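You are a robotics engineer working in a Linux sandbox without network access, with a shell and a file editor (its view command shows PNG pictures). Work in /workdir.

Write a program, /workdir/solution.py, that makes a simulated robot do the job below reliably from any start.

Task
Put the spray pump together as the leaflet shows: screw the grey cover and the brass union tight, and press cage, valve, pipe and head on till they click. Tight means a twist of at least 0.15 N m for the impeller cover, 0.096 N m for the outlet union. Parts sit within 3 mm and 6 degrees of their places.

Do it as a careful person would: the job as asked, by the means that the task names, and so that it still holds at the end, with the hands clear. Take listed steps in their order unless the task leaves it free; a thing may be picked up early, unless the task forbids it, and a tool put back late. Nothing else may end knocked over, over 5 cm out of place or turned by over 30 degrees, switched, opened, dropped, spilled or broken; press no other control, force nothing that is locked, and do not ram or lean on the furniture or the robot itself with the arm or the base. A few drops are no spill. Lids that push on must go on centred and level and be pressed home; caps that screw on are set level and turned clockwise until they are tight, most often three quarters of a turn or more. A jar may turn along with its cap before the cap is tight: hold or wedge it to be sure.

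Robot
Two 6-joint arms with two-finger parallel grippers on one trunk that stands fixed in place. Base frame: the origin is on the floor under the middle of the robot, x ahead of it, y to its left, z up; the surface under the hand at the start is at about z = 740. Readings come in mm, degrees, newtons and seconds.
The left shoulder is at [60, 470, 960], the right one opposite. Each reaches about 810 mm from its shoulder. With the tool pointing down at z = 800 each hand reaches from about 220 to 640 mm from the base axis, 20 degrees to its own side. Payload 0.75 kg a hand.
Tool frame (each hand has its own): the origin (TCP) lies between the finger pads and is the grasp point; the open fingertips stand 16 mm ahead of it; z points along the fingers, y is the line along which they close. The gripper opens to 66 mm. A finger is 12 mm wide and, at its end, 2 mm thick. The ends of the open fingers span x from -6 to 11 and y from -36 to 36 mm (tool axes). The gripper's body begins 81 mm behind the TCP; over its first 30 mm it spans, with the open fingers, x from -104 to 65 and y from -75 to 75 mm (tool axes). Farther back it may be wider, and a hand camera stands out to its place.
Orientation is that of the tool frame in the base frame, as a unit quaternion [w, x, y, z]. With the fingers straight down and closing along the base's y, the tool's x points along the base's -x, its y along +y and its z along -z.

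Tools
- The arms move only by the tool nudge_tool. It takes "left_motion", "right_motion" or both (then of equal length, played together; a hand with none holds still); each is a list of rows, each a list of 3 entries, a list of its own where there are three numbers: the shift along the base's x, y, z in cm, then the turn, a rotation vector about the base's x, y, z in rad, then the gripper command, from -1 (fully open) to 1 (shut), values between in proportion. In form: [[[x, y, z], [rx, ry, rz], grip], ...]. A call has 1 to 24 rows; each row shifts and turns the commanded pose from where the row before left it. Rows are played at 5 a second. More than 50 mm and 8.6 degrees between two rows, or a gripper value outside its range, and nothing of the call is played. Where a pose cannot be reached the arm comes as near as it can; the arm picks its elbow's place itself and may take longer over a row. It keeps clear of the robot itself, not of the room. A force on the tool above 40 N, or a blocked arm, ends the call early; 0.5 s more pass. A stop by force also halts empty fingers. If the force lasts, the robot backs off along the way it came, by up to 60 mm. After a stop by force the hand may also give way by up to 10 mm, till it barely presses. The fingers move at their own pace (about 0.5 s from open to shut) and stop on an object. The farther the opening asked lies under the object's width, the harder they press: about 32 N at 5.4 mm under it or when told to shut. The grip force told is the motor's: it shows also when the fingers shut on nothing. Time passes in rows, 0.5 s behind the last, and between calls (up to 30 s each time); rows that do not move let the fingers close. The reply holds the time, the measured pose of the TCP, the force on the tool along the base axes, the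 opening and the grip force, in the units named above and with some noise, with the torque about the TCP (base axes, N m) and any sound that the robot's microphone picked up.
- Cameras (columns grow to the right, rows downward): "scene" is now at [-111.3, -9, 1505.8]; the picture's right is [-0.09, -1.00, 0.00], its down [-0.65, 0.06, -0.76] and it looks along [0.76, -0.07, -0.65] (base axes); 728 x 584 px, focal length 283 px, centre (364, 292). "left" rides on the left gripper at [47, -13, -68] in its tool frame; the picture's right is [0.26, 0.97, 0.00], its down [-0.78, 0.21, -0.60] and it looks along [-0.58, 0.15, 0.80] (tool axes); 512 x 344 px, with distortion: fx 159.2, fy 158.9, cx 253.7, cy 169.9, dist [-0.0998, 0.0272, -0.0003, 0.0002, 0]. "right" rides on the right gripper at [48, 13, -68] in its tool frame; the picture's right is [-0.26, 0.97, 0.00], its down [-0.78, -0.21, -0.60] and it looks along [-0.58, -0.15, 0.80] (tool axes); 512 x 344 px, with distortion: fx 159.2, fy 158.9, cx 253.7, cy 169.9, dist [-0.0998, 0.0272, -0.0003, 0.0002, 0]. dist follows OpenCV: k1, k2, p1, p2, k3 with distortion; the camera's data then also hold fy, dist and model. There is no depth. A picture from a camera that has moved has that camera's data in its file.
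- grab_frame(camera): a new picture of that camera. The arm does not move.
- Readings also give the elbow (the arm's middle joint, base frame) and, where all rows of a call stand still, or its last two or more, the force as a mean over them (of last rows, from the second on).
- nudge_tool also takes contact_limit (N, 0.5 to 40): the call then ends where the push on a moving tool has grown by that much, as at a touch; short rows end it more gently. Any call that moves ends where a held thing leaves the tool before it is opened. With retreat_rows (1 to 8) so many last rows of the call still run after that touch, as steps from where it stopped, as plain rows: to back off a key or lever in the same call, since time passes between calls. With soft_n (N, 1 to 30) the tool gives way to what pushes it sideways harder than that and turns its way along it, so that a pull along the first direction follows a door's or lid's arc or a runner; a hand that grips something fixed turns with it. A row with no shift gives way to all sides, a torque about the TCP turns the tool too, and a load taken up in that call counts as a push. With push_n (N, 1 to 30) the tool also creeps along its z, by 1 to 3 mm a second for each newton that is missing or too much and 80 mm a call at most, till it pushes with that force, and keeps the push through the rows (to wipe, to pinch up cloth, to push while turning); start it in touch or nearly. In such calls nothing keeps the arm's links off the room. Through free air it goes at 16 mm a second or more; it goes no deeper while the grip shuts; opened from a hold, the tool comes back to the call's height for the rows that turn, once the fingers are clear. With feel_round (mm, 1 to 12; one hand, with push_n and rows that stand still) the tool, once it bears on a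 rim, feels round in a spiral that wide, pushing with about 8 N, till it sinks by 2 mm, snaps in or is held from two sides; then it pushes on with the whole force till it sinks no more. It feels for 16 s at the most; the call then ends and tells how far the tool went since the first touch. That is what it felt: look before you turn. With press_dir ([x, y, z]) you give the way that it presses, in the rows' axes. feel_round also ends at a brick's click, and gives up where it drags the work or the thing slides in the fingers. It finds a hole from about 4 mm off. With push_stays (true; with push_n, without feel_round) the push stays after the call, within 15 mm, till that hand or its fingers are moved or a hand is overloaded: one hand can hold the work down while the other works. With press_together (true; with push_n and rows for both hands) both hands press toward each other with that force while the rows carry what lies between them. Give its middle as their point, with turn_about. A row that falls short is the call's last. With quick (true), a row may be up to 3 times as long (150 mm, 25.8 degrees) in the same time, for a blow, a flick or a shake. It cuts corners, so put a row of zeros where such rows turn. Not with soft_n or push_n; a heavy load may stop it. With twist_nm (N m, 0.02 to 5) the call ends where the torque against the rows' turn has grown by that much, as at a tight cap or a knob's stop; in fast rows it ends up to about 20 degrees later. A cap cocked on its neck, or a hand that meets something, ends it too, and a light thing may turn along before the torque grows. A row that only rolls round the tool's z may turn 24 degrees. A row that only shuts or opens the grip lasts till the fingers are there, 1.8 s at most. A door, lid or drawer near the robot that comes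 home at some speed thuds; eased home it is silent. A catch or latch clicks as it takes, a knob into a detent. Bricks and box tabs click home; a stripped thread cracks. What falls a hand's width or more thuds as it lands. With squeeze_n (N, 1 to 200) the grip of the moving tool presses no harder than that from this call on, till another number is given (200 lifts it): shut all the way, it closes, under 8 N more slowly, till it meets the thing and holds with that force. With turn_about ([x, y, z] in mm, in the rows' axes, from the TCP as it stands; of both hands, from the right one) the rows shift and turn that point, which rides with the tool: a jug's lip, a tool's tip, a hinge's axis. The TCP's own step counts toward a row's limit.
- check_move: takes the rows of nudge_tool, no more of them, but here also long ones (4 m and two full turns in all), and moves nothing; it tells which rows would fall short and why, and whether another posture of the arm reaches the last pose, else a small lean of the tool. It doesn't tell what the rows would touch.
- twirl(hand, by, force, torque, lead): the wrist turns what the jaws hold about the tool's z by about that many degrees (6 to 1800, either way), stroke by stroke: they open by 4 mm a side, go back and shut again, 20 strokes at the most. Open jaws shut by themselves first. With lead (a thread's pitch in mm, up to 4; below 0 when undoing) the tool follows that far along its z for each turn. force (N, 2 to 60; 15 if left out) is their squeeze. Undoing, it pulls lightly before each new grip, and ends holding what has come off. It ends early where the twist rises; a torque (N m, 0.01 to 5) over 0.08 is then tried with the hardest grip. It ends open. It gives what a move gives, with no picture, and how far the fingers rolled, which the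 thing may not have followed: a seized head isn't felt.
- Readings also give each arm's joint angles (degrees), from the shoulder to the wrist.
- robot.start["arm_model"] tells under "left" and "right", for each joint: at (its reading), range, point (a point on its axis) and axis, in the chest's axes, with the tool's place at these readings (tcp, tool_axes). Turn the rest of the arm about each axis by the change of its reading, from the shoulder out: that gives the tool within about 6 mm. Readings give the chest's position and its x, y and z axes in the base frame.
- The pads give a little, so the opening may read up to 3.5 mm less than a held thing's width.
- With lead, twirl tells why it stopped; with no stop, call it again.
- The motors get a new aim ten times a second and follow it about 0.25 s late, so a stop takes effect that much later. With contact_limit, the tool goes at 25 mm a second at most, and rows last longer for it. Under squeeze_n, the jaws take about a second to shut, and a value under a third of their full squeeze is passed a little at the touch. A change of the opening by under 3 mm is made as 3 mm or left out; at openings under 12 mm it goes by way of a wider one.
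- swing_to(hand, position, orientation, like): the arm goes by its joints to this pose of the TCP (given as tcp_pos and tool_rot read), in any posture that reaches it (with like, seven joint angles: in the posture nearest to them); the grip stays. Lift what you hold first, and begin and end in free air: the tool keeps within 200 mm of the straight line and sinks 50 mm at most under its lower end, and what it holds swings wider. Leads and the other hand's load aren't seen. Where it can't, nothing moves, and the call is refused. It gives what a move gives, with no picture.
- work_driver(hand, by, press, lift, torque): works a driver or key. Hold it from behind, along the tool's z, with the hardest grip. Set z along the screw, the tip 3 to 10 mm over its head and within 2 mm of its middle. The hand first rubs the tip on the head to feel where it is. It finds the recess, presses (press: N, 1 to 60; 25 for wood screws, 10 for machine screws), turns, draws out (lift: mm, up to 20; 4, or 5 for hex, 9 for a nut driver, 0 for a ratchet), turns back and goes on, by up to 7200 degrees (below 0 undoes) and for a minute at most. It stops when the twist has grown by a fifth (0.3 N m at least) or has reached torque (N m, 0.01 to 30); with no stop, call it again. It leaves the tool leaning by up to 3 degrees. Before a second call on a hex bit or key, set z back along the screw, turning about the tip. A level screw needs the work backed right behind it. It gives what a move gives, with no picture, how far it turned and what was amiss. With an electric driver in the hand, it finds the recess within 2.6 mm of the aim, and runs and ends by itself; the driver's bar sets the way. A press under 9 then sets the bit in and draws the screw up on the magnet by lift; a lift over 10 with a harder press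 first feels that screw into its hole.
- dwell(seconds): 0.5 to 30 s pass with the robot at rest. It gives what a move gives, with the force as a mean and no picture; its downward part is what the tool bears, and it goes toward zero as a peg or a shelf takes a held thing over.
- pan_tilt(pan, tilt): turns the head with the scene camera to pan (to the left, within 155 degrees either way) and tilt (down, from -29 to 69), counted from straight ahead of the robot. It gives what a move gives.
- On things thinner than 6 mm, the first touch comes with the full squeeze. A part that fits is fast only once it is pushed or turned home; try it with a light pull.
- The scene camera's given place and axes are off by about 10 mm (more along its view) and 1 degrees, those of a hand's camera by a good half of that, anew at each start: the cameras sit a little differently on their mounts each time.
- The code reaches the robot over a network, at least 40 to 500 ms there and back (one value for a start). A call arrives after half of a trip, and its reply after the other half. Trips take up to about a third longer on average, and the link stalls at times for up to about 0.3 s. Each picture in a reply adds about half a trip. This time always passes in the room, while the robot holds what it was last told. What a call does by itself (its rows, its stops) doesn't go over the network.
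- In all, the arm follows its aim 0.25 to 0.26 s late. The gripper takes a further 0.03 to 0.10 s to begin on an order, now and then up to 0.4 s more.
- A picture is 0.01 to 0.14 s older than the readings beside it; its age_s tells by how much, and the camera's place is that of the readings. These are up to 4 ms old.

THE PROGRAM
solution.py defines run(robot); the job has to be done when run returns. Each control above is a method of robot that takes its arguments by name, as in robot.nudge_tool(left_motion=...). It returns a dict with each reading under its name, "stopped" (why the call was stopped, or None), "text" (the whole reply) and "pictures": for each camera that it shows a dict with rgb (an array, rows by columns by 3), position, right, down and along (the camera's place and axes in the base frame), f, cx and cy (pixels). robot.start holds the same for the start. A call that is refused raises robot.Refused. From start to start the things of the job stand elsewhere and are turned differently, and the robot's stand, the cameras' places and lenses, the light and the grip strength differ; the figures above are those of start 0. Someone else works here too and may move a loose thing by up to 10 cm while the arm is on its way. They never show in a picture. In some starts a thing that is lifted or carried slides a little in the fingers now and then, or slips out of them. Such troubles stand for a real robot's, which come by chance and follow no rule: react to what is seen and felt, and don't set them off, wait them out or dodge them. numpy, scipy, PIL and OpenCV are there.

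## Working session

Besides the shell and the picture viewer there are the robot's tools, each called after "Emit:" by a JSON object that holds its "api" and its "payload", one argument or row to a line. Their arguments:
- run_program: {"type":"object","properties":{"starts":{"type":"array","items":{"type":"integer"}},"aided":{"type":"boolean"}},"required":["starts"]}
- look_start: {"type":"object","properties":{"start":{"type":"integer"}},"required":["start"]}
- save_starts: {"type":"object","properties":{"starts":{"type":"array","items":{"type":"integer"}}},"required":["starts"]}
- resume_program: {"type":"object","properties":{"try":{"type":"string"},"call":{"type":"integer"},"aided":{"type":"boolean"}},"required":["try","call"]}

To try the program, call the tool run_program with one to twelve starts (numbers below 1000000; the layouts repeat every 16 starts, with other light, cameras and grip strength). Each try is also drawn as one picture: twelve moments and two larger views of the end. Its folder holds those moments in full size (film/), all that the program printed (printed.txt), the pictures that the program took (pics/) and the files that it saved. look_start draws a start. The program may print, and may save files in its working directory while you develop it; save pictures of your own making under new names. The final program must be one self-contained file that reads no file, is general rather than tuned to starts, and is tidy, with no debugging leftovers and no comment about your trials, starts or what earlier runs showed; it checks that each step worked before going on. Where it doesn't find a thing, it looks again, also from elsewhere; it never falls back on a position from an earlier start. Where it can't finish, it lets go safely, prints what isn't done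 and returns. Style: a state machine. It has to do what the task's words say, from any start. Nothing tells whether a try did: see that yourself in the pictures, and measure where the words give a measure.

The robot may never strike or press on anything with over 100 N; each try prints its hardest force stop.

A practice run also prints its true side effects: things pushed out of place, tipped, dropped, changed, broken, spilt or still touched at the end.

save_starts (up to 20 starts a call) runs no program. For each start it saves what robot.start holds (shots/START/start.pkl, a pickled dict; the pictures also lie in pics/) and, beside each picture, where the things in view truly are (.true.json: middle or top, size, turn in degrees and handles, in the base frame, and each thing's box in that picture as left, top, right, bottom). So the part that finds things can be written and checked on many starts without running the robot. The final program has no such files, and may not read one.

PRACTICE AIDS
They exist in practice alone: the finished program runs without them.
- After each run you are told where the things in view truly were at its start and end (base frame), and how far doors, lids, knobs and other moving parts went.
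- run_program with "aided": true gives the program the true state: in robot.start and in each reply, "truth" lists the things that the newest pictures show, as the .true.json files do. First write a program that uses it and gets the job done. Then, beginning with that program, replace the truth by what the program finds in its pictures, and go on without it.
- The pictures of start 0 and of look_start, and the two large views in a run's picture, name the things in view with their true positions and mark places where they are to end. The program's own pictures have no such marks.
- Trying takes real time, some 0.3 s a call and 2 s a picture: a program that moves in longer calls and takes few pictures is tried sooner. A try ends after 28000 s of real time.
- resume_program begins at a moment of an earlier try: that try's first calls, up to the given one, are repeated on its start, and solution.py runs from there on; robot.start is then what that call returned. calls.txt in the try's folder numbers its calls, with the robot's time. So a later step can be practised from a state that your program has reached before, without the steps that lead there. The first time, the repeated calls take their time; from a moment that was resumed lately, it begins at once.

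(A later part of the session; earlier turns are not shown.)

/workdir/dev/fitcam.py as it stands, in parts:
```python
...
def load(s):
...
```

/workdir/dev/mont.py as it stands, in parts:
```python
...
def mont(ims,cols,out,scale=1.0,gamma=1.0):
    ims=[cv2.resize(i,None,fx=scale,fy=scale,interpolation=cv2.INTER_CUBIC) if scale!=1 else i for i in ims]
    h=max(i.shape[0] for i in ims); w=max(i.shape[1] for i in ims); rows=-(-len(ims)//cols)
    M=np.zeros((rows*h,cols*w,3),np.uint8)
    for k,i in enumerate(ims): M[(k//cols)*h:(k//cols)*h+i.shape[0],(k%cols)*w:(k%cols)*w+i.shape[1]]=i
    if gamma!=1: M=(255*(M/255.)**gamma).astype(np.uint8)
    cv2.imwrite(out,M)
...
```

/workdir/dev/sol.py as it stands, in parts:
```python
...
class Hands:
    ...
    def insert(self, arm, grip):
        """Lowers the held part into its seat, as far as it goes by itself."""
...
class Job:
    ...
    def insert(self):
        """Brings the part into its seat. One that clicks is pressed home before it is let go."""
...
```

View /workdir/runs/083_start154/film.png

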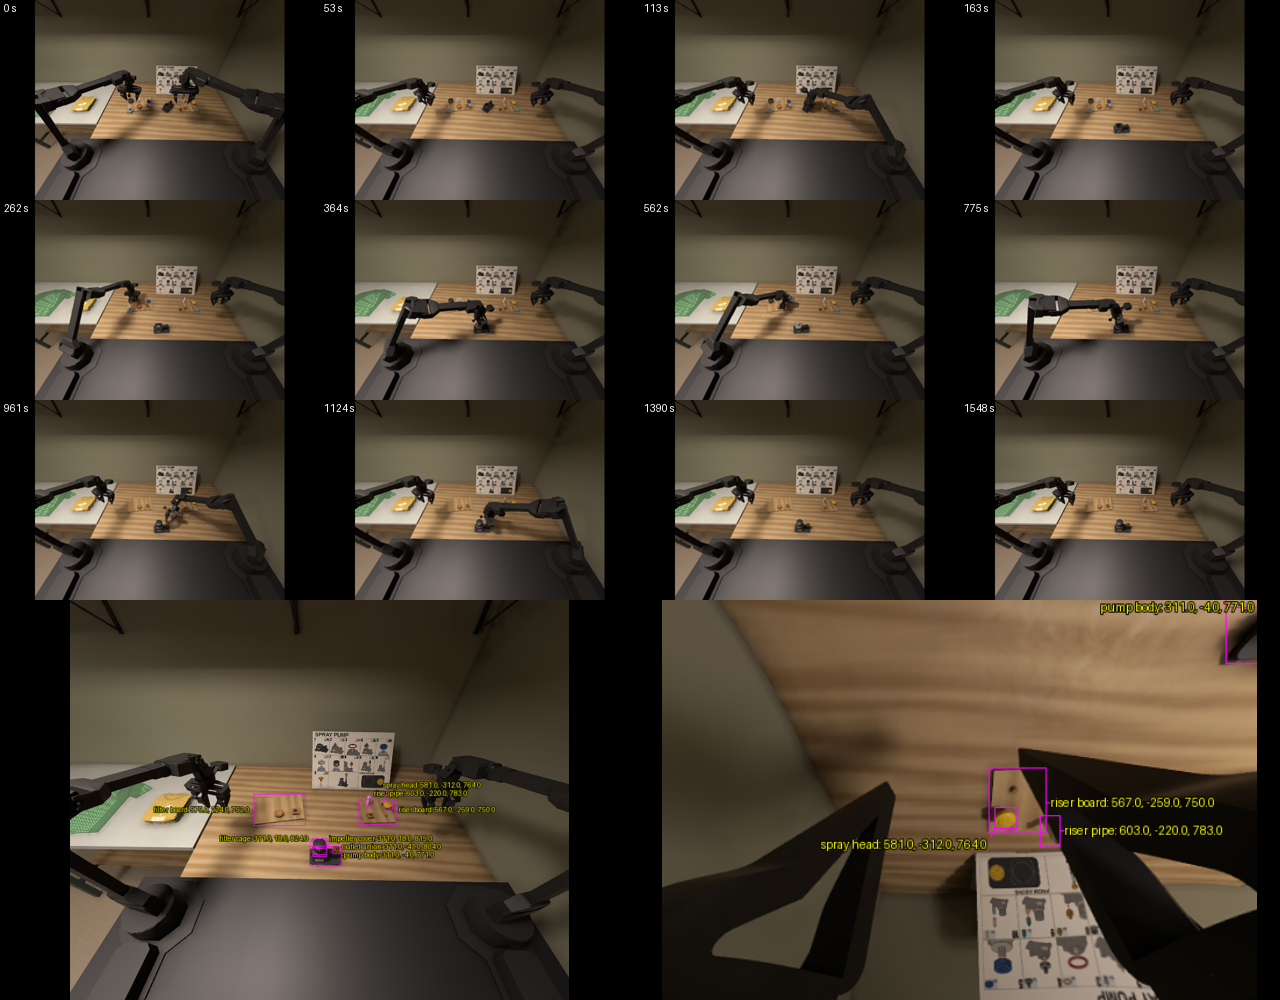

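```bash
cd /workdir && ls runs/083_start154/pics | sed -n '1,8p;395,512p' | grep png | tr '\n' ' '; echo; sed -n '740,800p' runs/083_start154/calls.txt | tr '\n' ';'; cat dev/mont.py; python3 - <<'E'
import json,glob
for f in sorted(glob.glob('/workdir/runs/083_start154/pics/*.json'))[-75:]:
    j=json.load(open(f)); print(f.split('/')[-1],{k:v for k,v in j.items() if k in('position','along','time')})
E
```

```text
000_left.png 000_right.png 000_scene.png 004_left.png 850_right.png 853_right.png 856_right.png 858_right.png 861_right.png 863_right.png 866_right.png 868_right.png 872_right.png 874_right.png 876_right.png 878_right.png 880_right.png 882_right.png 884_right.png 886_right.png 888_right.png 890_right.png 892_right.png 894_right.png 896_right.png 898_right.png 900_right.png 902_right.png 904_right.png 906_right.png 910_left.png 912_left.png 915_right.png 918_right.png 920_right.png 922_right.png 924_right.png 927_left.png 929_left.png 932_right.png 934_right.png 936_right.png 939_right.png 943_right.png 945_right.png 948_left.png 950_left.png 952_left.png 954_left.png 956_left.png 958_left.png 960_left.png 962_left.png 964_left.png 966_left.png 968_left.png 970_left.png 972_left.png 974_left.png 976_left.png 978_left.png 980_left.png 982_left.png 
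740 1160.5 s nudge_tool;741 1160.6 s grab_frame;742 1164.1 s nudge_tool;743 1164.2 s grab_frame;744 1169.9 s nudge_tool;745 1170.0 s grab_frame;746 1173.0 s nudge_tool;747 1173.0 s grab_frame;748 1175.9 s nudge_tool;749 1176.0 s grab_frame;750 1181.0 s nudge_tool;751 1181.1 s grab_frame;752 1184.2 s nudge_tool;753 1184.2 s grab_frame;754 1187.0 s nudge_tool;755 1187.1 s grab_frame;756 1190.8 s nudge_tool;757 1190.9 s grab_frame;758 1195.4 s nudge_tool;759 1195.5 s grab_frame;760 1198.6 s nudge_tool;761 1198.7 s grab_frame;762 1202.3 s nudge_tool;763 1202.4 s grab_frame;764 1205.5 s nudge_tool;765 1205.6 s grab_frame;766 1208.5 s nudge_tool;767 1208.6 s grab_frame;768 1213.4 s nudge_tool;769 1213.5 s grab_frame;770 1218.1 s nudge_tool;771 1218.2 s grab_frame;772 1223.9 s nudge_tool;773 1224.7 s nudge_tool;774 1224.8 s grab_frame;775 1230.4 s nudge_tool;776 1231.6 s nudge_tool;777 1231.7 s grab_frame;778 1235.1 s nudge_tool;779 1235.2 s grab_frame;780 1238.8 s nudge_tool;781 1238.9 s grab_frame;782 1241.4 s nudge_tool;783 1241.5 s grab_frame;784 1245.2 s nudge_tool;785 1245.3 s grab_frame;786 1251.7 s nudge_tool;787 1253.7 s nudge_tool;788 1253.8 s grab_frame;789 1257.5 s nudge_tool;790 1262.2 s nudge_tool;791 1262.3 s grab_frame;792 1266.1 s nudge_tool;793 1266.2 s grab_frame;794 1272.4 s nudge_tool;795 1274.4 s nudge_tool;796 1274.5 s grab_frame;797 1278.7 s nudge_tool;798 1283.3 s nudge_tool;799 1283.4 s grab_frame;800 1287.3 s nudge_tool;import sys, cv2, numpy as np
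def mont(ims,cols,out,scale=1.0,gamma=1.0):
    ims=[cv2.resize(i,None,fx=scale,fy=scale,interpolation=cv2.INTER_CUBIC) if scale!=1 else i for i in ims]
    h=max(i.shape[0] for i in ims); w=max(i.shape[1] for i in ims); rows=-(-len(ims)//cols)
    M=np.zeros((rows*h,cols*w,3),np.uint8)
    for k,i in enumerate(ims): M[(k//cols)*h:(k//cols)*h+i.shape[0],(k%cols)*w:(k%cols)*w+i.shape[1]]=i
    if gamma!=1: M=(255*(M/255.)**gamma).astype(np.uint8)
    cv2.imwrite(out,M)
if __name__=='__main__':
    cols,scale,gamma=int(sys.argv[1]),float(sys.argv[2]),float(sys.argv[3])
    ims=[]
    for f in sys.argv[4:]:
        i=cv2.imread(f); cv2.putText(i,f.split('/')[-1][:-4],(3,12),0,0.4,(0,255,255),1); ims.append(i)
    mont(ims,cols,'/workdir/pics/m.png',scale,gamma)
813_right.json {'position': [479.8, -432.1, 913.4], 'along': [0.555, 0.7227, -0.4121]}
815_right.json {'position': [435.0, -273.5, 987.6], 'along': [0.3703, 0.0306, -0.9284]}
817_right.json {'position': [295.9, -305.6, 938.7], 'along': [0.7835, 0.3267, -0.5287]}
819_right.json {'position': [435.1, -450.7, 986.4], 'along': [0.3389, -0.1339, -0.9312]}
821_right.json {'position': [294.6, -422.3, 938.9], 'along': [0.8525, -0.0248, -0.5222]}
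823_right.json {'position': [530.3, -308.3, 947.9], 'along': [0.7523, 0.1047, -0.6504]}
825_right.json {'position': [636.6, -415.7, 935.8], 'along': [-0.0729, 0.8411, -0.536]}
827_right.json {'position': [544.3, -450.7, 959.5], 'along': [0.7031, 0.0628, -0.7083]}
830_right.json {'position': [623.3, -345.0, 966.5], 'along': [-0.1602, -0.6387, -0.7527]}
833_right.json {'position': [389.1, -139.3, 975.0], 'along': [0.4989, 0.285, -0.8184]}
835_right.json {'position': [426.2, -262.4, 914.2], 'along': [0.2069, 0.8858, -0.4155]}
837_right.json {'position': [248.2, -277.8, 991.6], 'along': [0.3445, 0.1518, -0.9264]}
839_right.json {'position': [164.1, -361.3, 955.9], 'along': [0.6287, 0.4524, -0.6325]}
841_right.json {'position': [199.5, -274.6, 914.7], 'along': [0.3686, -0.0607, -0.9276]}
845_right.json {'position': [293.8, -214.1, 879.2], 'along': [-0.7469, -0.0463, -0.6632]}
848_right.json {'position': [287.2, -55.9, 964.7], 'along': [0.394, 0.4246, -0.8151]}
850_right.json {'position': [198.1, -271.0, 925.7], 'along': [0.3694, -0.0522, -0.9278]}
853_right.json {'position': [292.5, -215.7, 880.0], 'along': [-0.7458, -0.0454, -0.6646]}
856_right.json {'position': [287.4, -57.1, 964.9], 'along': [0.3916, 0.4302, -0.8133]}
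858_right.json {'position': [196.2, -270.0, 923.6], 'along': [0.3779, -0.0536, -0.9243]}
861_right.json {'position': [296.1, -215.7, 880.8], 'along': [-0.7507, -0.0503, -0.6587]}
863_right.json {'position': [270.9, -348.4, 882.9], 'along': [-0.1801, 0.7251, -0.6647]}
866_right.json {'position': [284.9, -57.1, 965.2], 'along': [0.3899, 0.4277, -0.8155]}
868_right.json {'position': [200.2, -273.1, 922.9], 'along': [0.3766, -0.0567, -0.9246]}
872_right.json {'position': [294.9, -220.4, 882.8], 'along': [-0.7473, -0.0372, -0.6635]}
874_right.json {'position': [270.9, -351.7, 884.3], 'along': [-0.1729, 0.7268, -0.6647]}
876_right.json {'position': [200.8, -277.8, 990.2], 'along': [0.3147, 0.1906, -0.9299]}
878_right.json {'position': [213.1, -396.9, 954.3], 'along': [0.0755, 0.7738, -0.6289]}
880_right.json {'position': [247.5, -276.2, 984.7], 'along': [0.3281, 0.1392, -0.9343]}
882_right.json {'position': [165.1, -362.0, 955.7], 'along': [0.631, 0.4577, -0.6265]}
884_right.json {'position': [244.3, -451.5, 989.2], 'along': [0.3416, -0.1176, -0.9325]}
886_right.json {'position': [281.2, -382.2, 979.9], 'along': [-0.0777, -0.6059, -0.7917]}
888_right.json {'position': [247.5, -97.5, 986.1], 'along': [0.2843, 0.2313, -0.9304]}
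890_right.json {'position': [156.0, -202.7, 939.1], 'along': [0.44, 0.7239, -0.5314]}
892_right.json {'position': [434.6, -272.0, 984.5], 'along': [0.3601, 0.011, -0.9329]}
894_right.json {'position': [295.6, -304.8, 939.4], 'along': [0.7816, 0.3331, -0.5276]}
896_right.json {'position': [433.1, -450.6, 984.8], 'along': [0.3403, -0.1342, -0.9307]}
898_right.json {'position': [296.7, -421.1, 940.7], 'along': [0.8497, -0.0245, -0.5267]}
900_right.json {'position': [390.3, -137.4, 972.6], 'along': [0.5019, 0.2755, -0.8198]}
902_right.json {'position': [428.0, -263.7, 911.7], 'along': [0.2081, 0.8869, -0.4126]}
904_right.json {'position': [494.3, -303.8, 979.8], 'along': [0.5817, 0.0661, -0.8106]}
906_right.json {'position': [476.8, -430.2, 911.7], 'along': [0.5524, 0.7212, -0.4181]}
910_left.json {'position': [243.4, 100.6, 990.7], 'along': [0.2786, -0.218, -0.9354]}
912_left.json {'position': [155.5, 212.4, 935.7], 'along': [0.5, -0.6853, -0.5295]}
915_right.json {'position': [195.3, -247.1, 929.0], 'along': [0.3717, -0.0272, -0.9279]}
918_right.json {'position': [286.7, -181.7, 890.7], 'along': [-0.7391, -0.0934, -0.6671]}
920_right.json {'position': [272.9, -315.4, 893.9], 'along': [-0.2321, 0.7102, -0.6647]}
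922_right.json {'position': [461.8, -160.9, 947.5], 'along': [0.6763, 0.3518, -0.6472]}
924_right.json {'position': [423.3, -11.5, 930.0], 'along': [0.4323, -0.6192, -0.6555]}
927_left.json {'position': [386.3, 144.1, 979.0], 'along': [0.4929, -0.2855, -0.8219]}
929_left.json {'position': [428.4, 265.3, 912.4], 'along': [0.261, -0.8855, -0.3845]}
932_right.json {'position': [530.2, -312.8, 949.5], 'along': [0.7624, 0.1048, -0.6386]}
934_right.json {'position': [638.0, -414.4, 937.1], 'along': [-0.0766, 0.8435, -0.5317]}
936_right.json {'position': [543.2, -450.3, 960.4], 'along': [0.6979, 0.0555, -0.714]}
939_right.json {'position': [622.6, -345.9, 964.9], 'along': [-0.1591, -0.6394, -0.7523]}
943_right.json {'position': [501.6, -185.7, 909.5], 'along': [0.8305, 0.3603, -0.4247]}
945_right.json {'position': [440.3, -64.4, 867.2], 'along': [0.9525, -0.2648, -0.1502]}
948_left.json {'position': [455.7, 180.0, 948.8], 'along': [0.6939, -0.302, -0.6537]}
950_left.json {'position': [595.2, 250.2, 933.1], 'along': [-0.3009, -0.8266, -0.4756]}
952_left.json {'position': [239.9, 278.4, 992.9], 'along': [0.3311, -0.1412, -0.933]}
954_left.json {'position': [158.3, 363.7, 952.5], 'along': [0.6417, -0.4178, -0.6432]}
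956_left.json {'position': [499.7, 187.9, 899.1], 'along': [0.834, -0.313, -0.4543]}
958_left.json {'position': [444.0, 69.4, 860.3], 'along': [0.9155, 0.3539, -0.1912]}
960_left.json {'position': [429.5, 278.7, 990.0], 'along': [0.3361, -0.0253, -0.9415]}
962_left.json {'position': [293.0, 311.8, 936.9], 'along': [0.8066, -0.2711, -0.5252]}
964_left.json {'position': [490.3, 301.1, 976.9], 'along': [0.5598, -0.0614, -0.8264]}
966_left.json {'position': [479.3, 424.2, 911.0], 'along': [0.5847, -0.7119, -0.389]}
968_left.json {'position': [234.2, 422.6, 992.2], 'along': [0.3708, 0.0569, -0.927]}
970_left.json {'position': [264.2, 342.3, 975.9], 'along': [-0.0801, 0.603, -0.7938]}
972_left.json {'position': [527.3, 314.1, 949.2], 'along': [0.7505, -0.0744, -0.6567]}
974_left.json {'position': [548.5, 165.7, 931.9], 'along': [0.1224, 0.7004, -0.7031]}
976_left.json {'position': [428.0, 423.4, 993.1], 'along': [0.3321, 0.0967, -0.9383]}
978_left.json {'position': [287.7, 408.1, 935.5], 'along': [0.8517, 0.0225, -0.5235]}
980_left.json {'position': [541.2, 431.4, 960.3], 'along': [0.5481, 0.2293, -0.8045]}
982_left.json {'position': [618.1, 319.8, 963.1], 'along': [-0.1902, 0.5887, -0.7856]}
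```

```bash
cd /workdir && P=runs/083_start154/pics && python3 dev/mont.py 4 0.75 0.7 $(ls $P/*.png | awk -F/ '{n=$NF+0; if (n>=770 && n<=803) print}' | head -16) && cp pics/m.png pics/m1.png && python3 dev/mont.py 4 0.75 0.7 $P/{837,839,841,845,850,853,858,861,863,868,872,874,876,878,915,918}_right.png; python3 - <<'E'
import json,glob
for f in sorted(glob.glob('/workdir/runs/083_start154/pics/7[4-9]*.json'))+sorted(glob.glob('/workdir/runs/083_start154/pics/80*.json')):
    j=json.load(open(f)); print(f.split('/')[-1],j['position'],j['along'])
E
```

```text
740_right.json [356.0, -21.8, 885.1] [-0.5319, -0.2923, -0.7948]
751_right.json [356.5, -24.3, 881.3] [-0.5344, -0.29, -0.794]
756_right.json [355.3, -22.1, 883.0] [-0.5444, -0.2793, -0.7909]
761_right.json [357.9, -22.2, 884.1] [-0.5391, -0.2789, -0.7947]
776_right.json [359.0, -25.9, 882.0] [-0.5476, -0.2793, -0.7887]
779_right.json [357.8, -24.2, 882.2] [-0.5483, -0.2775, -0.7888]
783_right.json [357.8, -24.2, 882.1] [-0.5476, -0.2806, -0.7883]
796_right.json [273.5, -116.0, 944.8] [0.5134, 0.5748, -0.6372]
798_right.json [338.1, -180.4, 883.8] [-0.0213, 0.9864, -0.1635]
800_right.json [491.9, -336.7, 927.0] [0.3685, -0.033, -0.929]
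802_right.json [392.7, -338.1, 891.4] [0.829, 0.1831, -0.5284]
804_right.json [434.3, -436.4, 874.8] [0.593, 0.6951, -0.4064]
806_right.json [489.5, -330.9, 986.9] [0.2584, -0.2803, -0.9245]
809_right.json [369.9, -411.6, 936.8] [0.7398, 0.0744, -0.6688]
```

View /workdir/pics/m1.png

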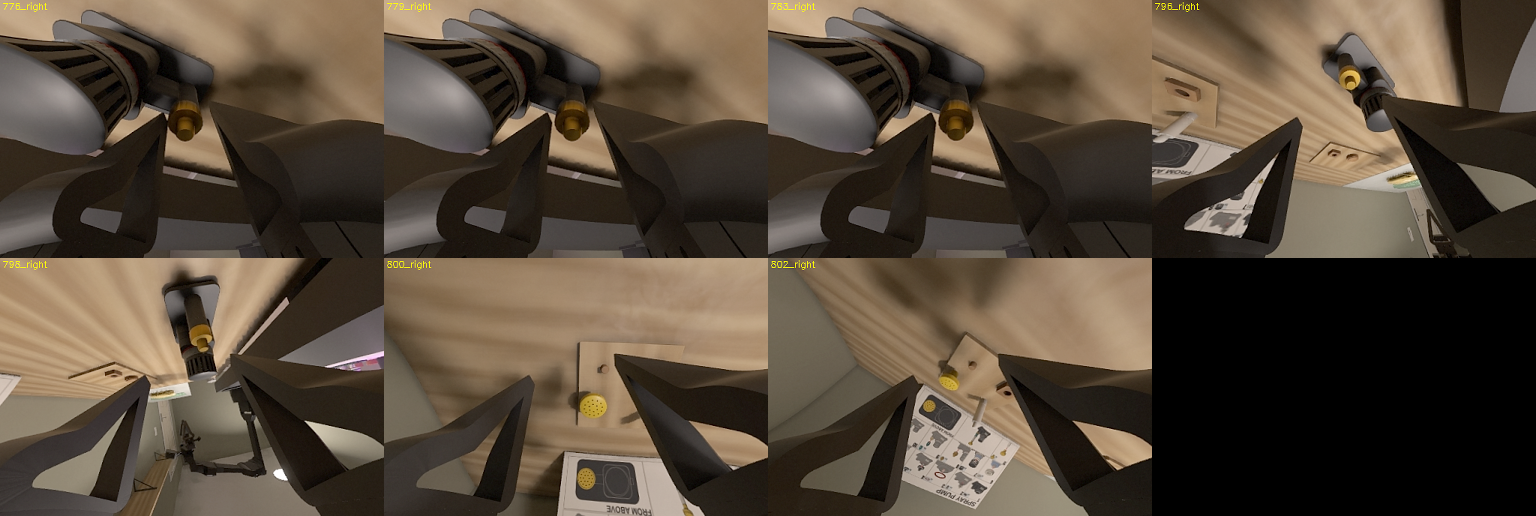

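View /workdir/pics/m.png

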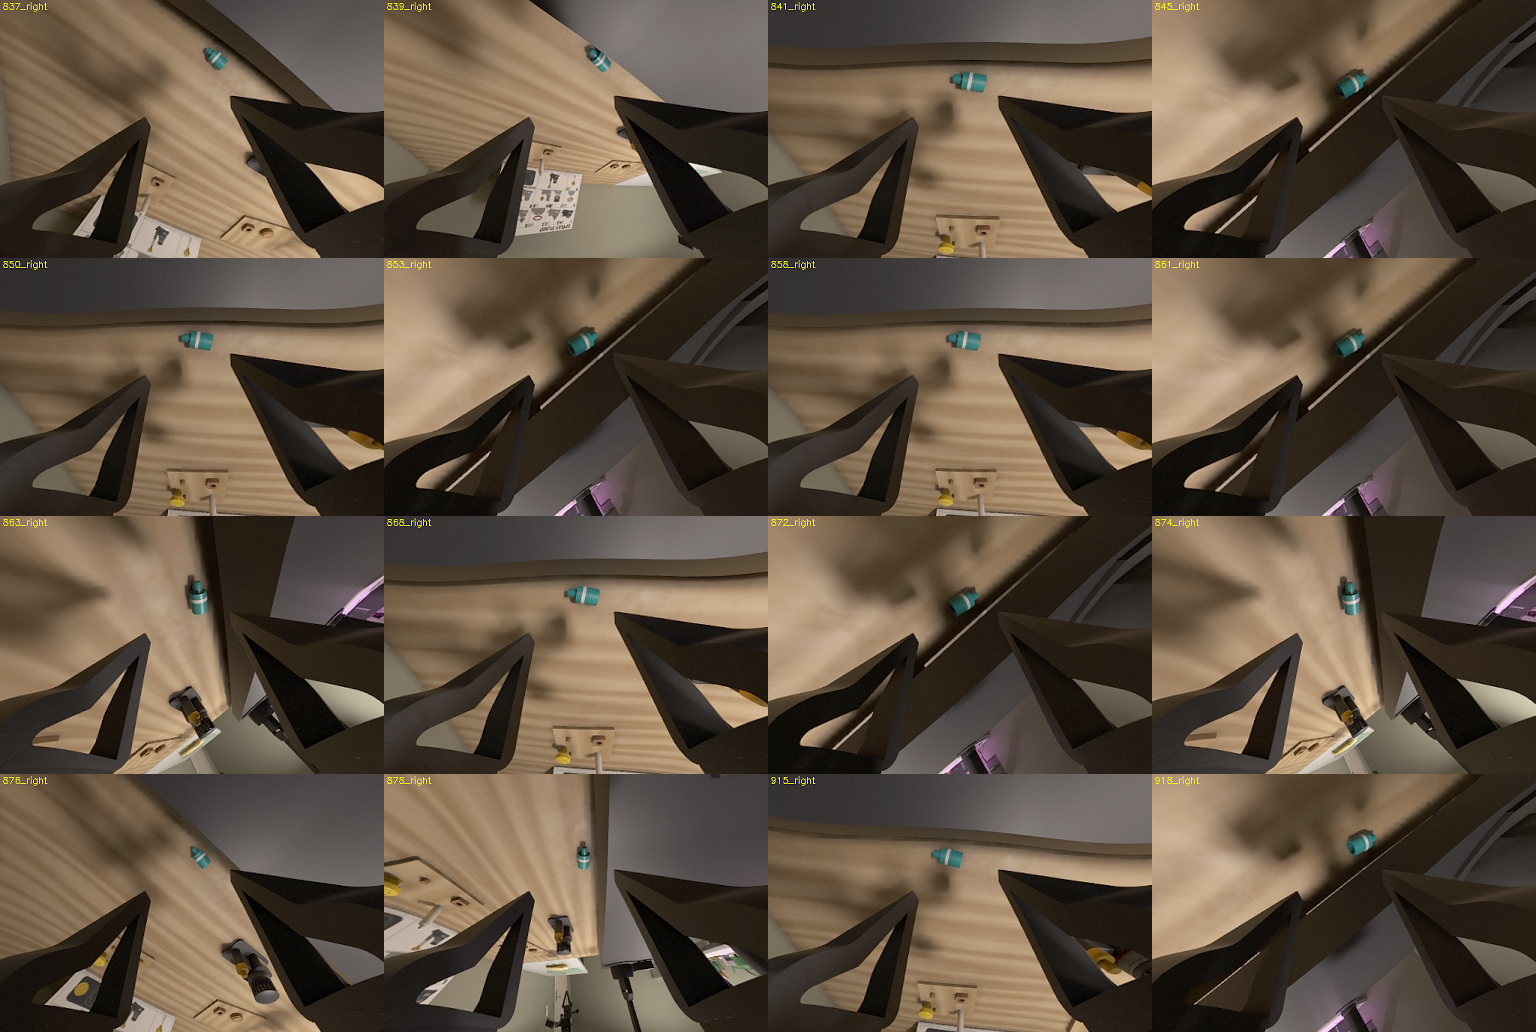

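```bash
cd /workdir && python3 - <<'E'
import cv2,glob,numpy as np,sys
sys.path.insert(0,'dev')
from mont import mont
ims=[]
for f in sorted(glob.glob('runs/083_start154/film/*.png')):
    i=cv2.imread(f); h,w=i.shape[:2]
    c=i[int(h*.42):int(h*.74),int(w*.45):int(w*.85)].copy(); cv2.putText(c,f.split('/')[-1],(3,12),0,0.4,(0,255,255),1); ims.append(c)
print(i.shape)
mont(ims,4,'pics/m.png',1.4,0.7)
E
python3 - <<'E'
import json,glob
for f in sorted(glob.glob('/workdir/runs/083_start154/pics/*right.json')):
    j=json.load(open(f)); n=int(f.split('/')[-1][:3])
    if n<740 and j['position'][1]<-120: print(n,j['position'],j['along'])
E
```

```text
(400, 640, 3)
12 [350.4, -400.4, 1011.4] [0.5806, -0.0046, -0.8141]
14 [350.4, -400.9, 1011.0] [0.5812, -0.0016, -0.8138]
16 [496.8, -307.3, 974.4] [0.5856, 0.0627, -0.8081]
19 [477.8, -430.3, 913.8] [0.5714, 0.7104, -0.4109]
22 [459.0, -155.1, 950.0] [0.694, 0.3616, -0.6225]
42 [447.0, -136.4, 962.6] [0.6658, 0.3735, -0.6459]
94 [347.1, -162.2, 932.8] [-0.0672, 0.9094, -0.4105]
443 [600.4, -208.9, 883.9] [0.6203, -0.3969, -0.6765]
446 [637.5, -289.2, 888.2] [0.4547, 0.7144, -0.5318]
448 [567.4, -168.5, 838.5] [0.8803, -0.4501, -0.1503]
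450 [548.4, -281.6, 909.0] [0.8884, 0.1823, -0.4212]
452 [681.9, -400.1, 895.7] [-0.0713, 0.9392, -0.3358]
591 [462.5, -178.7, 906.4] [0.5797, -0.1215, -0.8057]
594 [537.7, -240.8, 899.5] [-0.3441, 0.6383, -0.6885]
596 [496.3, -229.0, 878.5] [0.1618, 0.7028, -0.6928]
599 [499.9, -132.2, 882.6] [-0.0037, -0.6198, -0.7847]
602 [468.9, -146.3, 868.5] [0.506, -0.3494, -0.7886]
604 [471.6, -144.8, 848.3] [0.5156, -0.3404, -0.7863]
606 [468.8, -146.1, 846.1] [0.497, -0.3492, -0.7944]
614 [470.1, -145.8, 831.0] [0.4976, -0.3528, -0.7924]
620 [470.5, -145.3, 830.8] [0.5013, -0.3512, -0.7909]
623 [473.2, -144.0, 833.7] [0.5109, -0.3474, -0.7863]
625 [471.6, -145.3, 866.4] [0.4953, -0.3593, -0.7909]
627 [381.6, -252.4, 885.7] [0.1165, 0.6057, -0.7871]
638 [387.9, -211.3, 921.2] [0.3735, 0.0898, -0.9233]
640 [321.9, -266.9, 895.4] [0.6798, 0.363, -0.6374]
642 [386.3, -215.9, 890.5] [0.3693, 0.078, -0.926]
644 [314.7, -208.3, 868.6] [0.7609, -0.1683, -0.6266]
660 [398.6, -126.2, 780.1] [-0.1492, -0.9664, -0.2093]
662 [398.8, -126.9, 779.9] [-0.1505, -0.967, -0.2055]
664 [398.5, -127.4, 817.1] [-0.1507, -0.9679, -0.2012]
702 [337.9, -173.6, 891.7] [-0.0434, 0.9872, -0.1531]
```

View /workdir/pics/m.png

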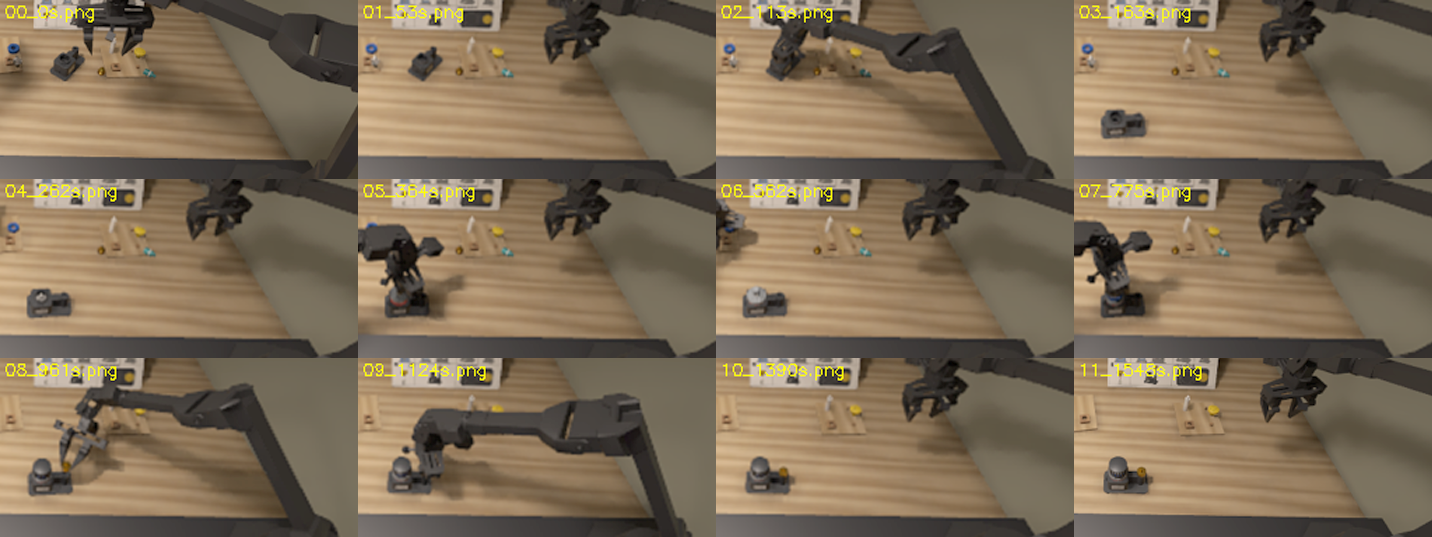

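```bash
cd /workdir && P=runs/083_start154/pics && python3 dev/mont.py 4 0.75 0.7 $P/{016,591,594,596,599,602,604,606,614,620,623,625,627,638,640,644}_right.png
```

```text
(no output)
```

View /workdir/pics/m.png

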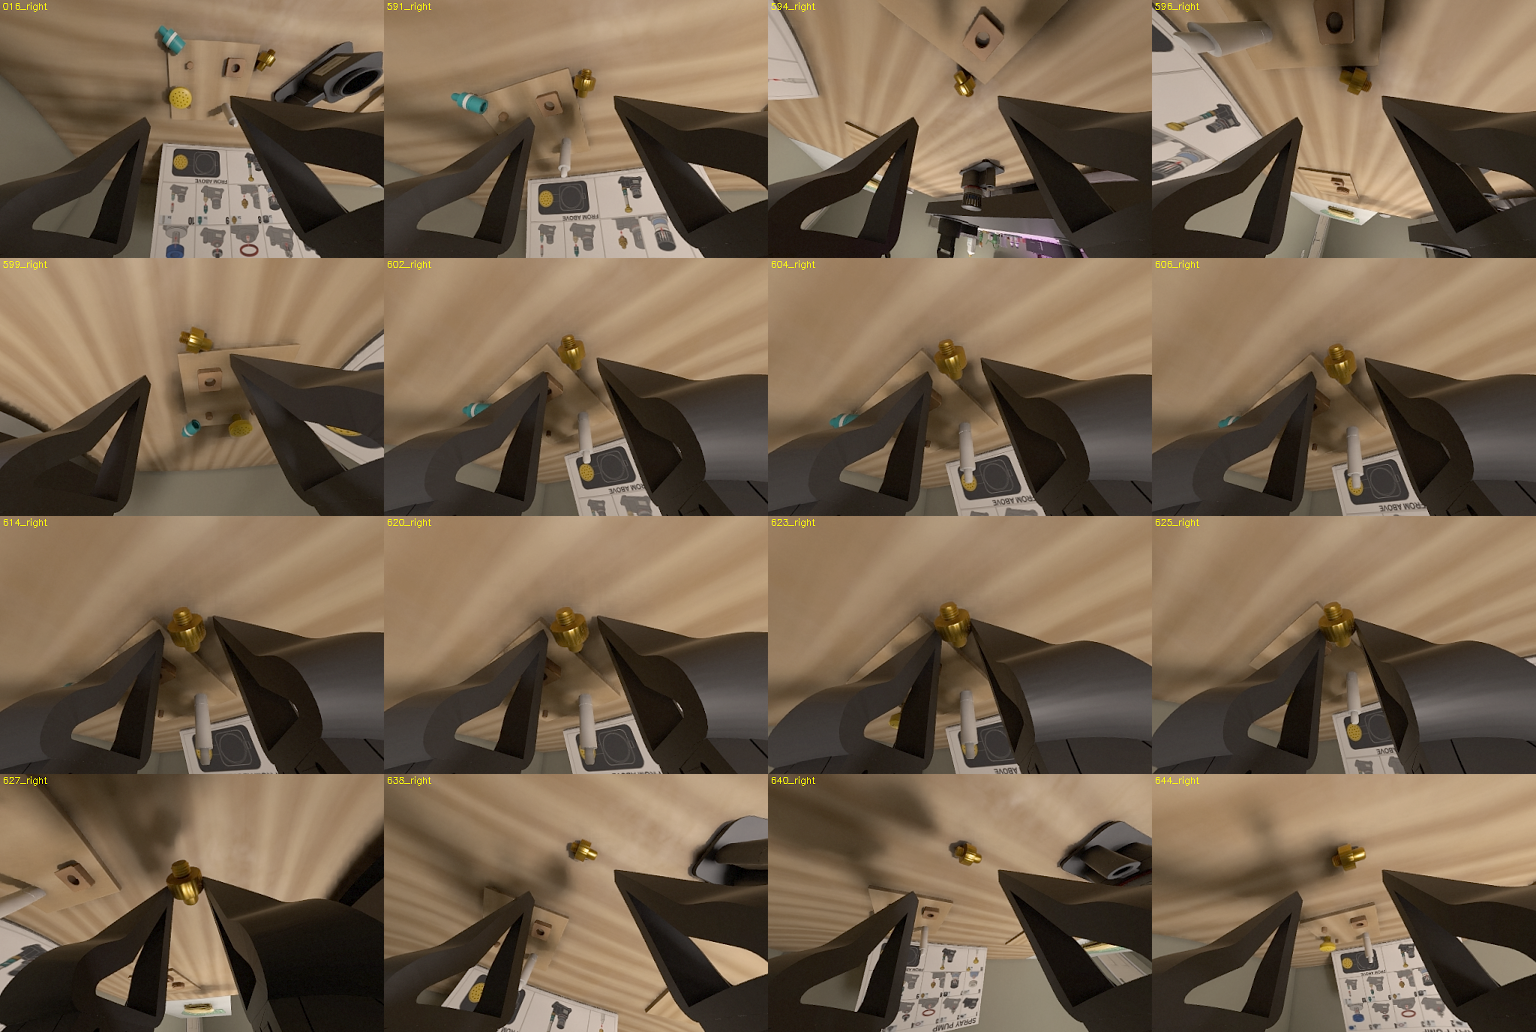

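```bash
cd /workdir && cat dev/x_fresh.py; cat src/c_shapes.py; grep -n "WORK_AREA" src/*.py
```

```text
"fresh Job at a late moment of an unaided try: parts in DONE are taken as fitted, the steps end with LAST"
import harness
from viz import *
import sol
def run(robot,done,last):
    def survey(J):
        J.hands.find(J.body,np.array([309,0,770.]),230,3)
        J.body.done=True
        for n in done:
            J.part=J.world.parts[n]; J.accept()
        J.steps=J.steps[:1+[p.name for p in J.steps].index(last)]
        return survey0(J)
    survey0=Job.survey; Job.survey=survey; sol.MOST_ROUNDS=10
    import pickle
    robot.start['pictures']={s:robot.grab_frame(camera=s)['pictures'][s] for s in('left','right')}
    old=pickle.load(open('/workdir/shots/0/start.pkl','rb'))
    for k in ('arm_model','chest position'): robot.start.setdefault(k,old[k])
    harness.run(robot)


# ------------------------------------------------------------------ shapes

class Solid:
    """An outline of (radius, height) corners, swept round an upright axis or round a rectangle."""

    HALO = 25

    def __init__(self, outline, x=0.0, half=(0.0, 0.0), sharp=True):
        self.outline, self.sharp = np.array(outline, float), sharp
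        self.foot, self.half = np.array([x, 0.0, 0.0]), np.array(half, float)
        (_, self.low), (self.radius, self.high) = self.outline.min(0), self.outline.max(0)
        self.middle = self.foot + UP * (self.low + self.high) / 2
        self.bound = math.hypot(self.radius + norm(half), (self.high - self.low) / 2)
        filled = np.zeros((int((self.high - self.low + 2 * self.HALO) * 4), int((self.radius + self.HALO) * 4)), np.uint8)
        cv2.fillPoly(filled, [np.round((self.outline - [0, self.low - self.HALO]) * 4).astype(np.int32)], 1)
        outside, inside = (cv2.distanceTransform(image, cv2.DIST_L2, 5) for image in (1 - filled, filled))
        self.section = (outside - inside) / 4
        centres, outward = self.ring(16)
        self.rims = np.array([centres + outward * r + UP * z for r, z in self.outline if r > 0])

    def distance(self, points):
        """How far points lie outside the solid, as far as its halo."""
        beyond = np.maximum(np.abs(points[..., :2] - self.foot[:2]) - self.half, 0)
        rows = np.clip((points[..., 2] - self.low + self.HALO) * 4 + 0.5, 0, self.section.shape[0] - 1).astype(int)
        columns = np.minimum(np.hypot(beyond[..., 0], beyond[..., 1]) * 4 + 0.5, self.section.shape[1] - 1).astype(int)
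        return self.section[rows, columns]

    def hides(self, points, eye):
        """Which of the points the solid hides from the eye."""
        rays = unit(eye - points)
        nearest = ((self.middle - points) * rays).sum(1)
        close = (np.linalg.norm(points + rays * nearest[:, None] - self.middle, axis=1) < self.bound) & (nearest > -self.bound)
        steps = np.maximum(nearest[close, None] - self.bound, 0.7) + np.arange(0, 2 * self.bound, 1.2)
        close[close] = (self.distance(points[close, None] + rays[close, None] * steps[..., None]) < -0.4).any(1)
        return close

    def ring(self, count):
        """Centres and outward directions all round the sweep."""
        angles = (np.arange(count) + 0.5) * 2 * np.pi / count
        outward = np.c_[np.cos(angles), np.sin(angles), np.zeros(count)]
        centres = np.sign(outward) * [*self.half, 0]
        if self.half.any():
            along = np.linspace(-0.9, 0.9, 12)[:, None]
            for k, sign in ((0, -1), (0, 1), (1, -1), (1, 1)):
                side = np.eye(3)[k] * sign + 0 * along
                outward = np.vstack([outward, side])
                centres = np.vstack([centres, side * self.half[k] + along * np.eye(3)[1 - k] * self.half[1 - k]])
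        return centres + self.foot, outward

    def edges(self, eye):
        """Points, tangents, outward directions and weights of the contours (1) and creases (0.4) that face the eye."""
        following = np.roll(self.outline, -1, 0)
        runs = unit(following - self.outline)
        normals = np.c_[runs[:, 1], -runs[:, 0]]
        cores = {(i * self.half[0], j * self.half[1], 0) for i in (-1, 1) for j in (-1, 1)}
        found = []
        for k, ((r, z), (r_next, z_next)) in enumerate(zip(self.outline, following)):
            if r == 0:
                continue
            centres, outward = self.ring(16 if r < 8 else 24 if r < 13 else 44)
            points = centres + outward * r + UP * z
            rays = unit(eye - points)
            rays = np.c_[(rays * outward).sum(1), rays[:, 2]]
            before, after = rays @ normals[k - 1], rays @ normals[k]
            bend = runs[k - 1, 0] * runs[k, 1] - runs[k - 1, 1] * runs[k, 0]
            level = max(abs(normals[k - 1, 1]), abs(normals[k, 1])) > 0.95
            crease = (np.minimum(before, after) > 0.15) & (abs(bend) > (0.5 if level else 0.8))
            away = normals[k - 1] + normals[k]
            found.append((points, np.cross(UP, outward), outward * away[0] + UP * away[1],
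                          np.where((before * after < 0) & (bend > 0), 1.0, 0.4 * crease)))
            if z_next - z < 2.5 or r_next == 0:
                continue
            along = np.linspace(0.12, 0.88, max(2, int((z_next - z) / 2.5)))[:, None]
            for core in np.array(list(cores)):
                seen_from = eye - core - self.foot
                cosine = (r - normals[k, 1] / normals[k, 0] * (seen_from[2] - z)) / (norm(seen_from[:2]) + 1e-9)
                for sign in (-1, 1) if abs(cosine) < 1 else ():
                    side = rot_z(heading_of(seen_from) + sign * math.degrees(math.acos(cosine)))[:, 0]
                    run = side * (r_next - r) + UP * (z_next - z)
                    found.append((core + self.foot + side * r + UP * z + along * run, unit(run) + 0 * along,
                                  side + 0 * along, np.full(len(along), float((side * core >= 0).all()))))
        return [np.concatenate(column) for column in zip(*found)]


def turned(*corners, **options):
    """A solid without a bore, from the corners of its side."""
    return Solid([(0, corners[0][1]), *corners, (0, corners[-1][1])], **options)


def tube(bore, radius, low, high, **options):
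    return Solid([(bore, low), (radius, low), (radius, high), (bore, high)], **options)


class Finger:
    """The straight edges and the hull of one finger, in the tool's frame."""

    EDGES = np.array([[(-1.6, 0.09, 16.41), (-26.79, 7.11, -53.28), (-1, -1, 0)],
                      [(7.69, 1.91, 17.66), (17.79, 23.22, -31.63), (1, 1, 0)],
                      [(7.92, 0.19, 16.77), (-1.6, 0.09, 16.41), (0, -1, 1)]])
    BLADE = np.array([(7.9, 0.1, 16.8), (-1.6, 0.1, 16.4), (7.7, 1.9, 17.7), (-1.8, 1.9, 17.3), (17.8, 23.2, -31.6),
                      (15.6, 7.0, -35.1), (-26.8, 7.1, -53.3), (-19.0, 23.2, -31.6), (-26.8, 27.0, -53.3)])
    ROOT = np.array([(x, y, z) for y in (7.5, 29.0) for x, z in ((16, -33), (25, -42), (25, -56), (18, -71), (-22, -71), (-27, -53))])

    def __init__(self, side, gap):
        self.mirror, self.shift = np.array([1, side, 1]), np.array([0, side * gap / 2, 0])
        self.hulls = [hull * self.mirror + self.shift for hull in (self.BLADE, self.ROOT)]
        self.sharp = True

    def edges(self, eye):
        found = []
        for (start, end, outward), count in zip(self.EDGES * self.mirror, (24, 24, 4)):
            along = np.linspace(0.06, 0.94, count)[:, None]
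            found.append((self.shift + start + along * (end - start), unit(end - start) + 0 * along, outward + 0 * along, np.ones(count)))
        return [np.concatenate(column) for column in zip(*found)]


@functools.lru_cache(maxsize=64)
def hand_points(gap):
    """Points all over the hand's surface, in the tool's frame: first the fingers, then its body and the wrist."""
    ribs = [(0, 5), (1, 6), (2, 4), (3, 7), (4, 8)]
    along = np.linspace(0, 1, 10)[:, None] ** 1.5
    blade = np.concatenate([Finger.BLADE[a] * (1 - along) + Finger.BLADE[b] * along for a, b in ribs] + [Finger.ROOT])
    fingers = np.concatenate([(blade + [0, gap / 2, 0]) * [1, side, 1] for side in (-1, 1)])
    boxes = [((30, 65), (-34, 34), (-90, -62)), ((-104, -30), (-32, 32), (-125, -85)), ((-30, 30), (-75, 75), (-110, -80)),
             ((-36, 36), (-36, 36), (-235, -200, -165, -135))]
    grids = [np.meshgrid(np.linspace(*x, 4), np.linspace(*y, 6), z) for x, y, z in boxes]
    return fingers, np.concatenate([np.stack(grid, -1).reshape(-1, 3) for grid in grids])


NECK, OUTLET = -21.7, 43.4
SHAPES = {
    "body": [tube(16.4, 19.4, 48, 62.5, x=NECK), tube(6.5, 11.8, 6.5, 55, x=OUTLET),
             turned((13.2, 5.1), (13.2, 9), half=(50.6, 22.7)),
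             turned((11.2, 6.5), (11.2, 50.9), x=NECK, half=(17.75, 17.75)),
             turned((2, 6.5), (2, 48), x=20, half=(14, 5.2))],
    "impeller": [turned((7.7, 0), (7.7, 24.6)), turned((15.1, 24.4), (15.1, 24.9)),
                 turned((14, 24.9), (13, 31.8), sharp=False), turned((4.2, 31.8), (4.2, 49.3), (3.7, 50))],
    "seal": [tube(19.9, 25.7, 0.6, 1.9)],
    "cover": [turned((26.2, 0), (26.2, 11.5), (8.7, 11.5), (8.7, 39.4))],
    "blue ring": [tube(9.3, 20.7, 0, 12.9)],
    "white ring": [tube(9.6, 21.0, 0, 11.2)],
    "cage": [Solid([(0, 0), (24.8, 0), (24.8, 30.1), (0, 32)])],
    "union": [turned((5.2, 0), (6.2, 9), (12.5, 9), (12.5, 21.3), (5.8, 21.3), (5.8, 31.2), (5.2, 34))],
    "valve": [Solid([(0, 12), (7.2, 12), (7.2, 0), (10.5, 0), (10.5, 16), (10.6, 16), (10.6, 21.2), (10.5, 28),
                     (5.3, 28), (5.3, 38.4), (4.3, 40), (0, 40)])],
    "pipe": [turned((8.5, 0), (8.5, 56), (4.4, 56), (4.4, 66.2), (3.5, 68))],
    "head": [Solid([(0, 12), (5.8, 12), (5.8, 0), (8.1, 0), (8.1, 21), (18.9, 21), (18.9, 28.7), (13, 30), (0, 30)])],
}

# The middle of the union's collar, and a turn about it.
COLLAR = pose(p=[0, 0, 15.15])
END_FOR_END = COLLAR @ pose(rot_y(180)) @ inverse(COLLAR)

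# A part's colour, its log brightness against the wood, the tilts at which it comes to rest, and how much of it shows
# that colour at least while nothing covers it.
Look = namedtuple("Look", "tint shade rests least_share", defaults=[0.35])
LOOKS = {"body": Look("grey", -1.1, (0,), 0), "impeller": Look("grey", 0.0, (0, 74)), "seal": Look("red", -0.3, (0,)),
         "cover": Look("grey", 0.0, (0, 122)), "blue ring": Look("blue", -0.7, (0,)), "white ring": Look("grey", 0.3, (0,)),
         "cage": Look("grey", -1.0, (0, 90, 180)), "union": Look("yellow", -0.6, (90, 51, 122, 0, 180)), "valve": Look("teal", -0.3, (0, 90)),
         "pipe": Look("grey", 0.1, (0, 90), 0), "head": Look("yellow", -0.1, (0, 62, 180))}
src/a_base.py:16:WORK_AREA = np.array([[172.0, -580.0], [765.0, 480.0]])
src/d_sight.py:71:        inside = ((spots > WORK_AREA[0]) & (spots < WORK_AREA[1])).all(-1).astype(np.uint8)
```

```bash
cd /workdir && P=runs/083_start154/pics && python3 dev/mont.py 2 1.5 0.5 $P/{850,863,878,853}_right.png; cat $P/878_right.json; sed -n '735,745p' runs/083_start154/calls.txt; grep -n "" runs/083_start154/calls.txt | sed -n '715,736p'
```

```text
{"position": [213.1, -396.9, 954.3], "right": [-0.9862, 0.1514, 0.0679], "down": [0.1477, 0.6151, 0.7746], "along": [0.0755, 0.7738, -0.6289], "f": 159.2, "cx": 253.7, "cy": 169.9, "fy": 158.9, "dist": [-0.0998, 0.0272, -0.0003, 0.0002, 0], "model": "radial", "age_s": 0.033}735 1152.4 s nudge_tool
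736 1153.4 s nudge_tool
737 1154.6 s nudge_tool
738 1156.2 s nudge_tool
739 1158.4 s nudge_tool
740 1160.5 s nudge_tool
741 1160.6 s grab_frame
742 1164.1 s nudge_tool
743 1164.2 s grab_frame
744 1169.9 s nudge_tool
745 1170.0 s grab_frame
715:715 1117.4 s nudge_tool
716:716 1118.8 s nudge_tool
717:717 1123.7 s nudge_tool
718:718 1124.9 s nudge_tool
719:719 1125.9 s nudge_tool
720:720 1129.5 s nudge_tool
721:721 1129.6 s grab_frame
722:722 1131.2 s nudge_tool
723:723 1132.2 s nudge_tool
724:724 1132.3 s grab_frame
725:725 1133.7 s nudge_tool
726:726 1134.9 s nudge_tool
727:727 1135.9 s nudge_tool
728:728 1136.0 s grab_frame
729:729 1137.7 s nudge_tool
730:730 1139.1 s nudge_tool
731:731 1143.9 s nudge_tool
732:732 1149.2 s nudge_tool
733:733 1150.0 s swing_to
734:734 1151.4 s nudge_tool
735:735 1152.4 s nudge_tool
736:736 1153.4 s nudge_tool
```

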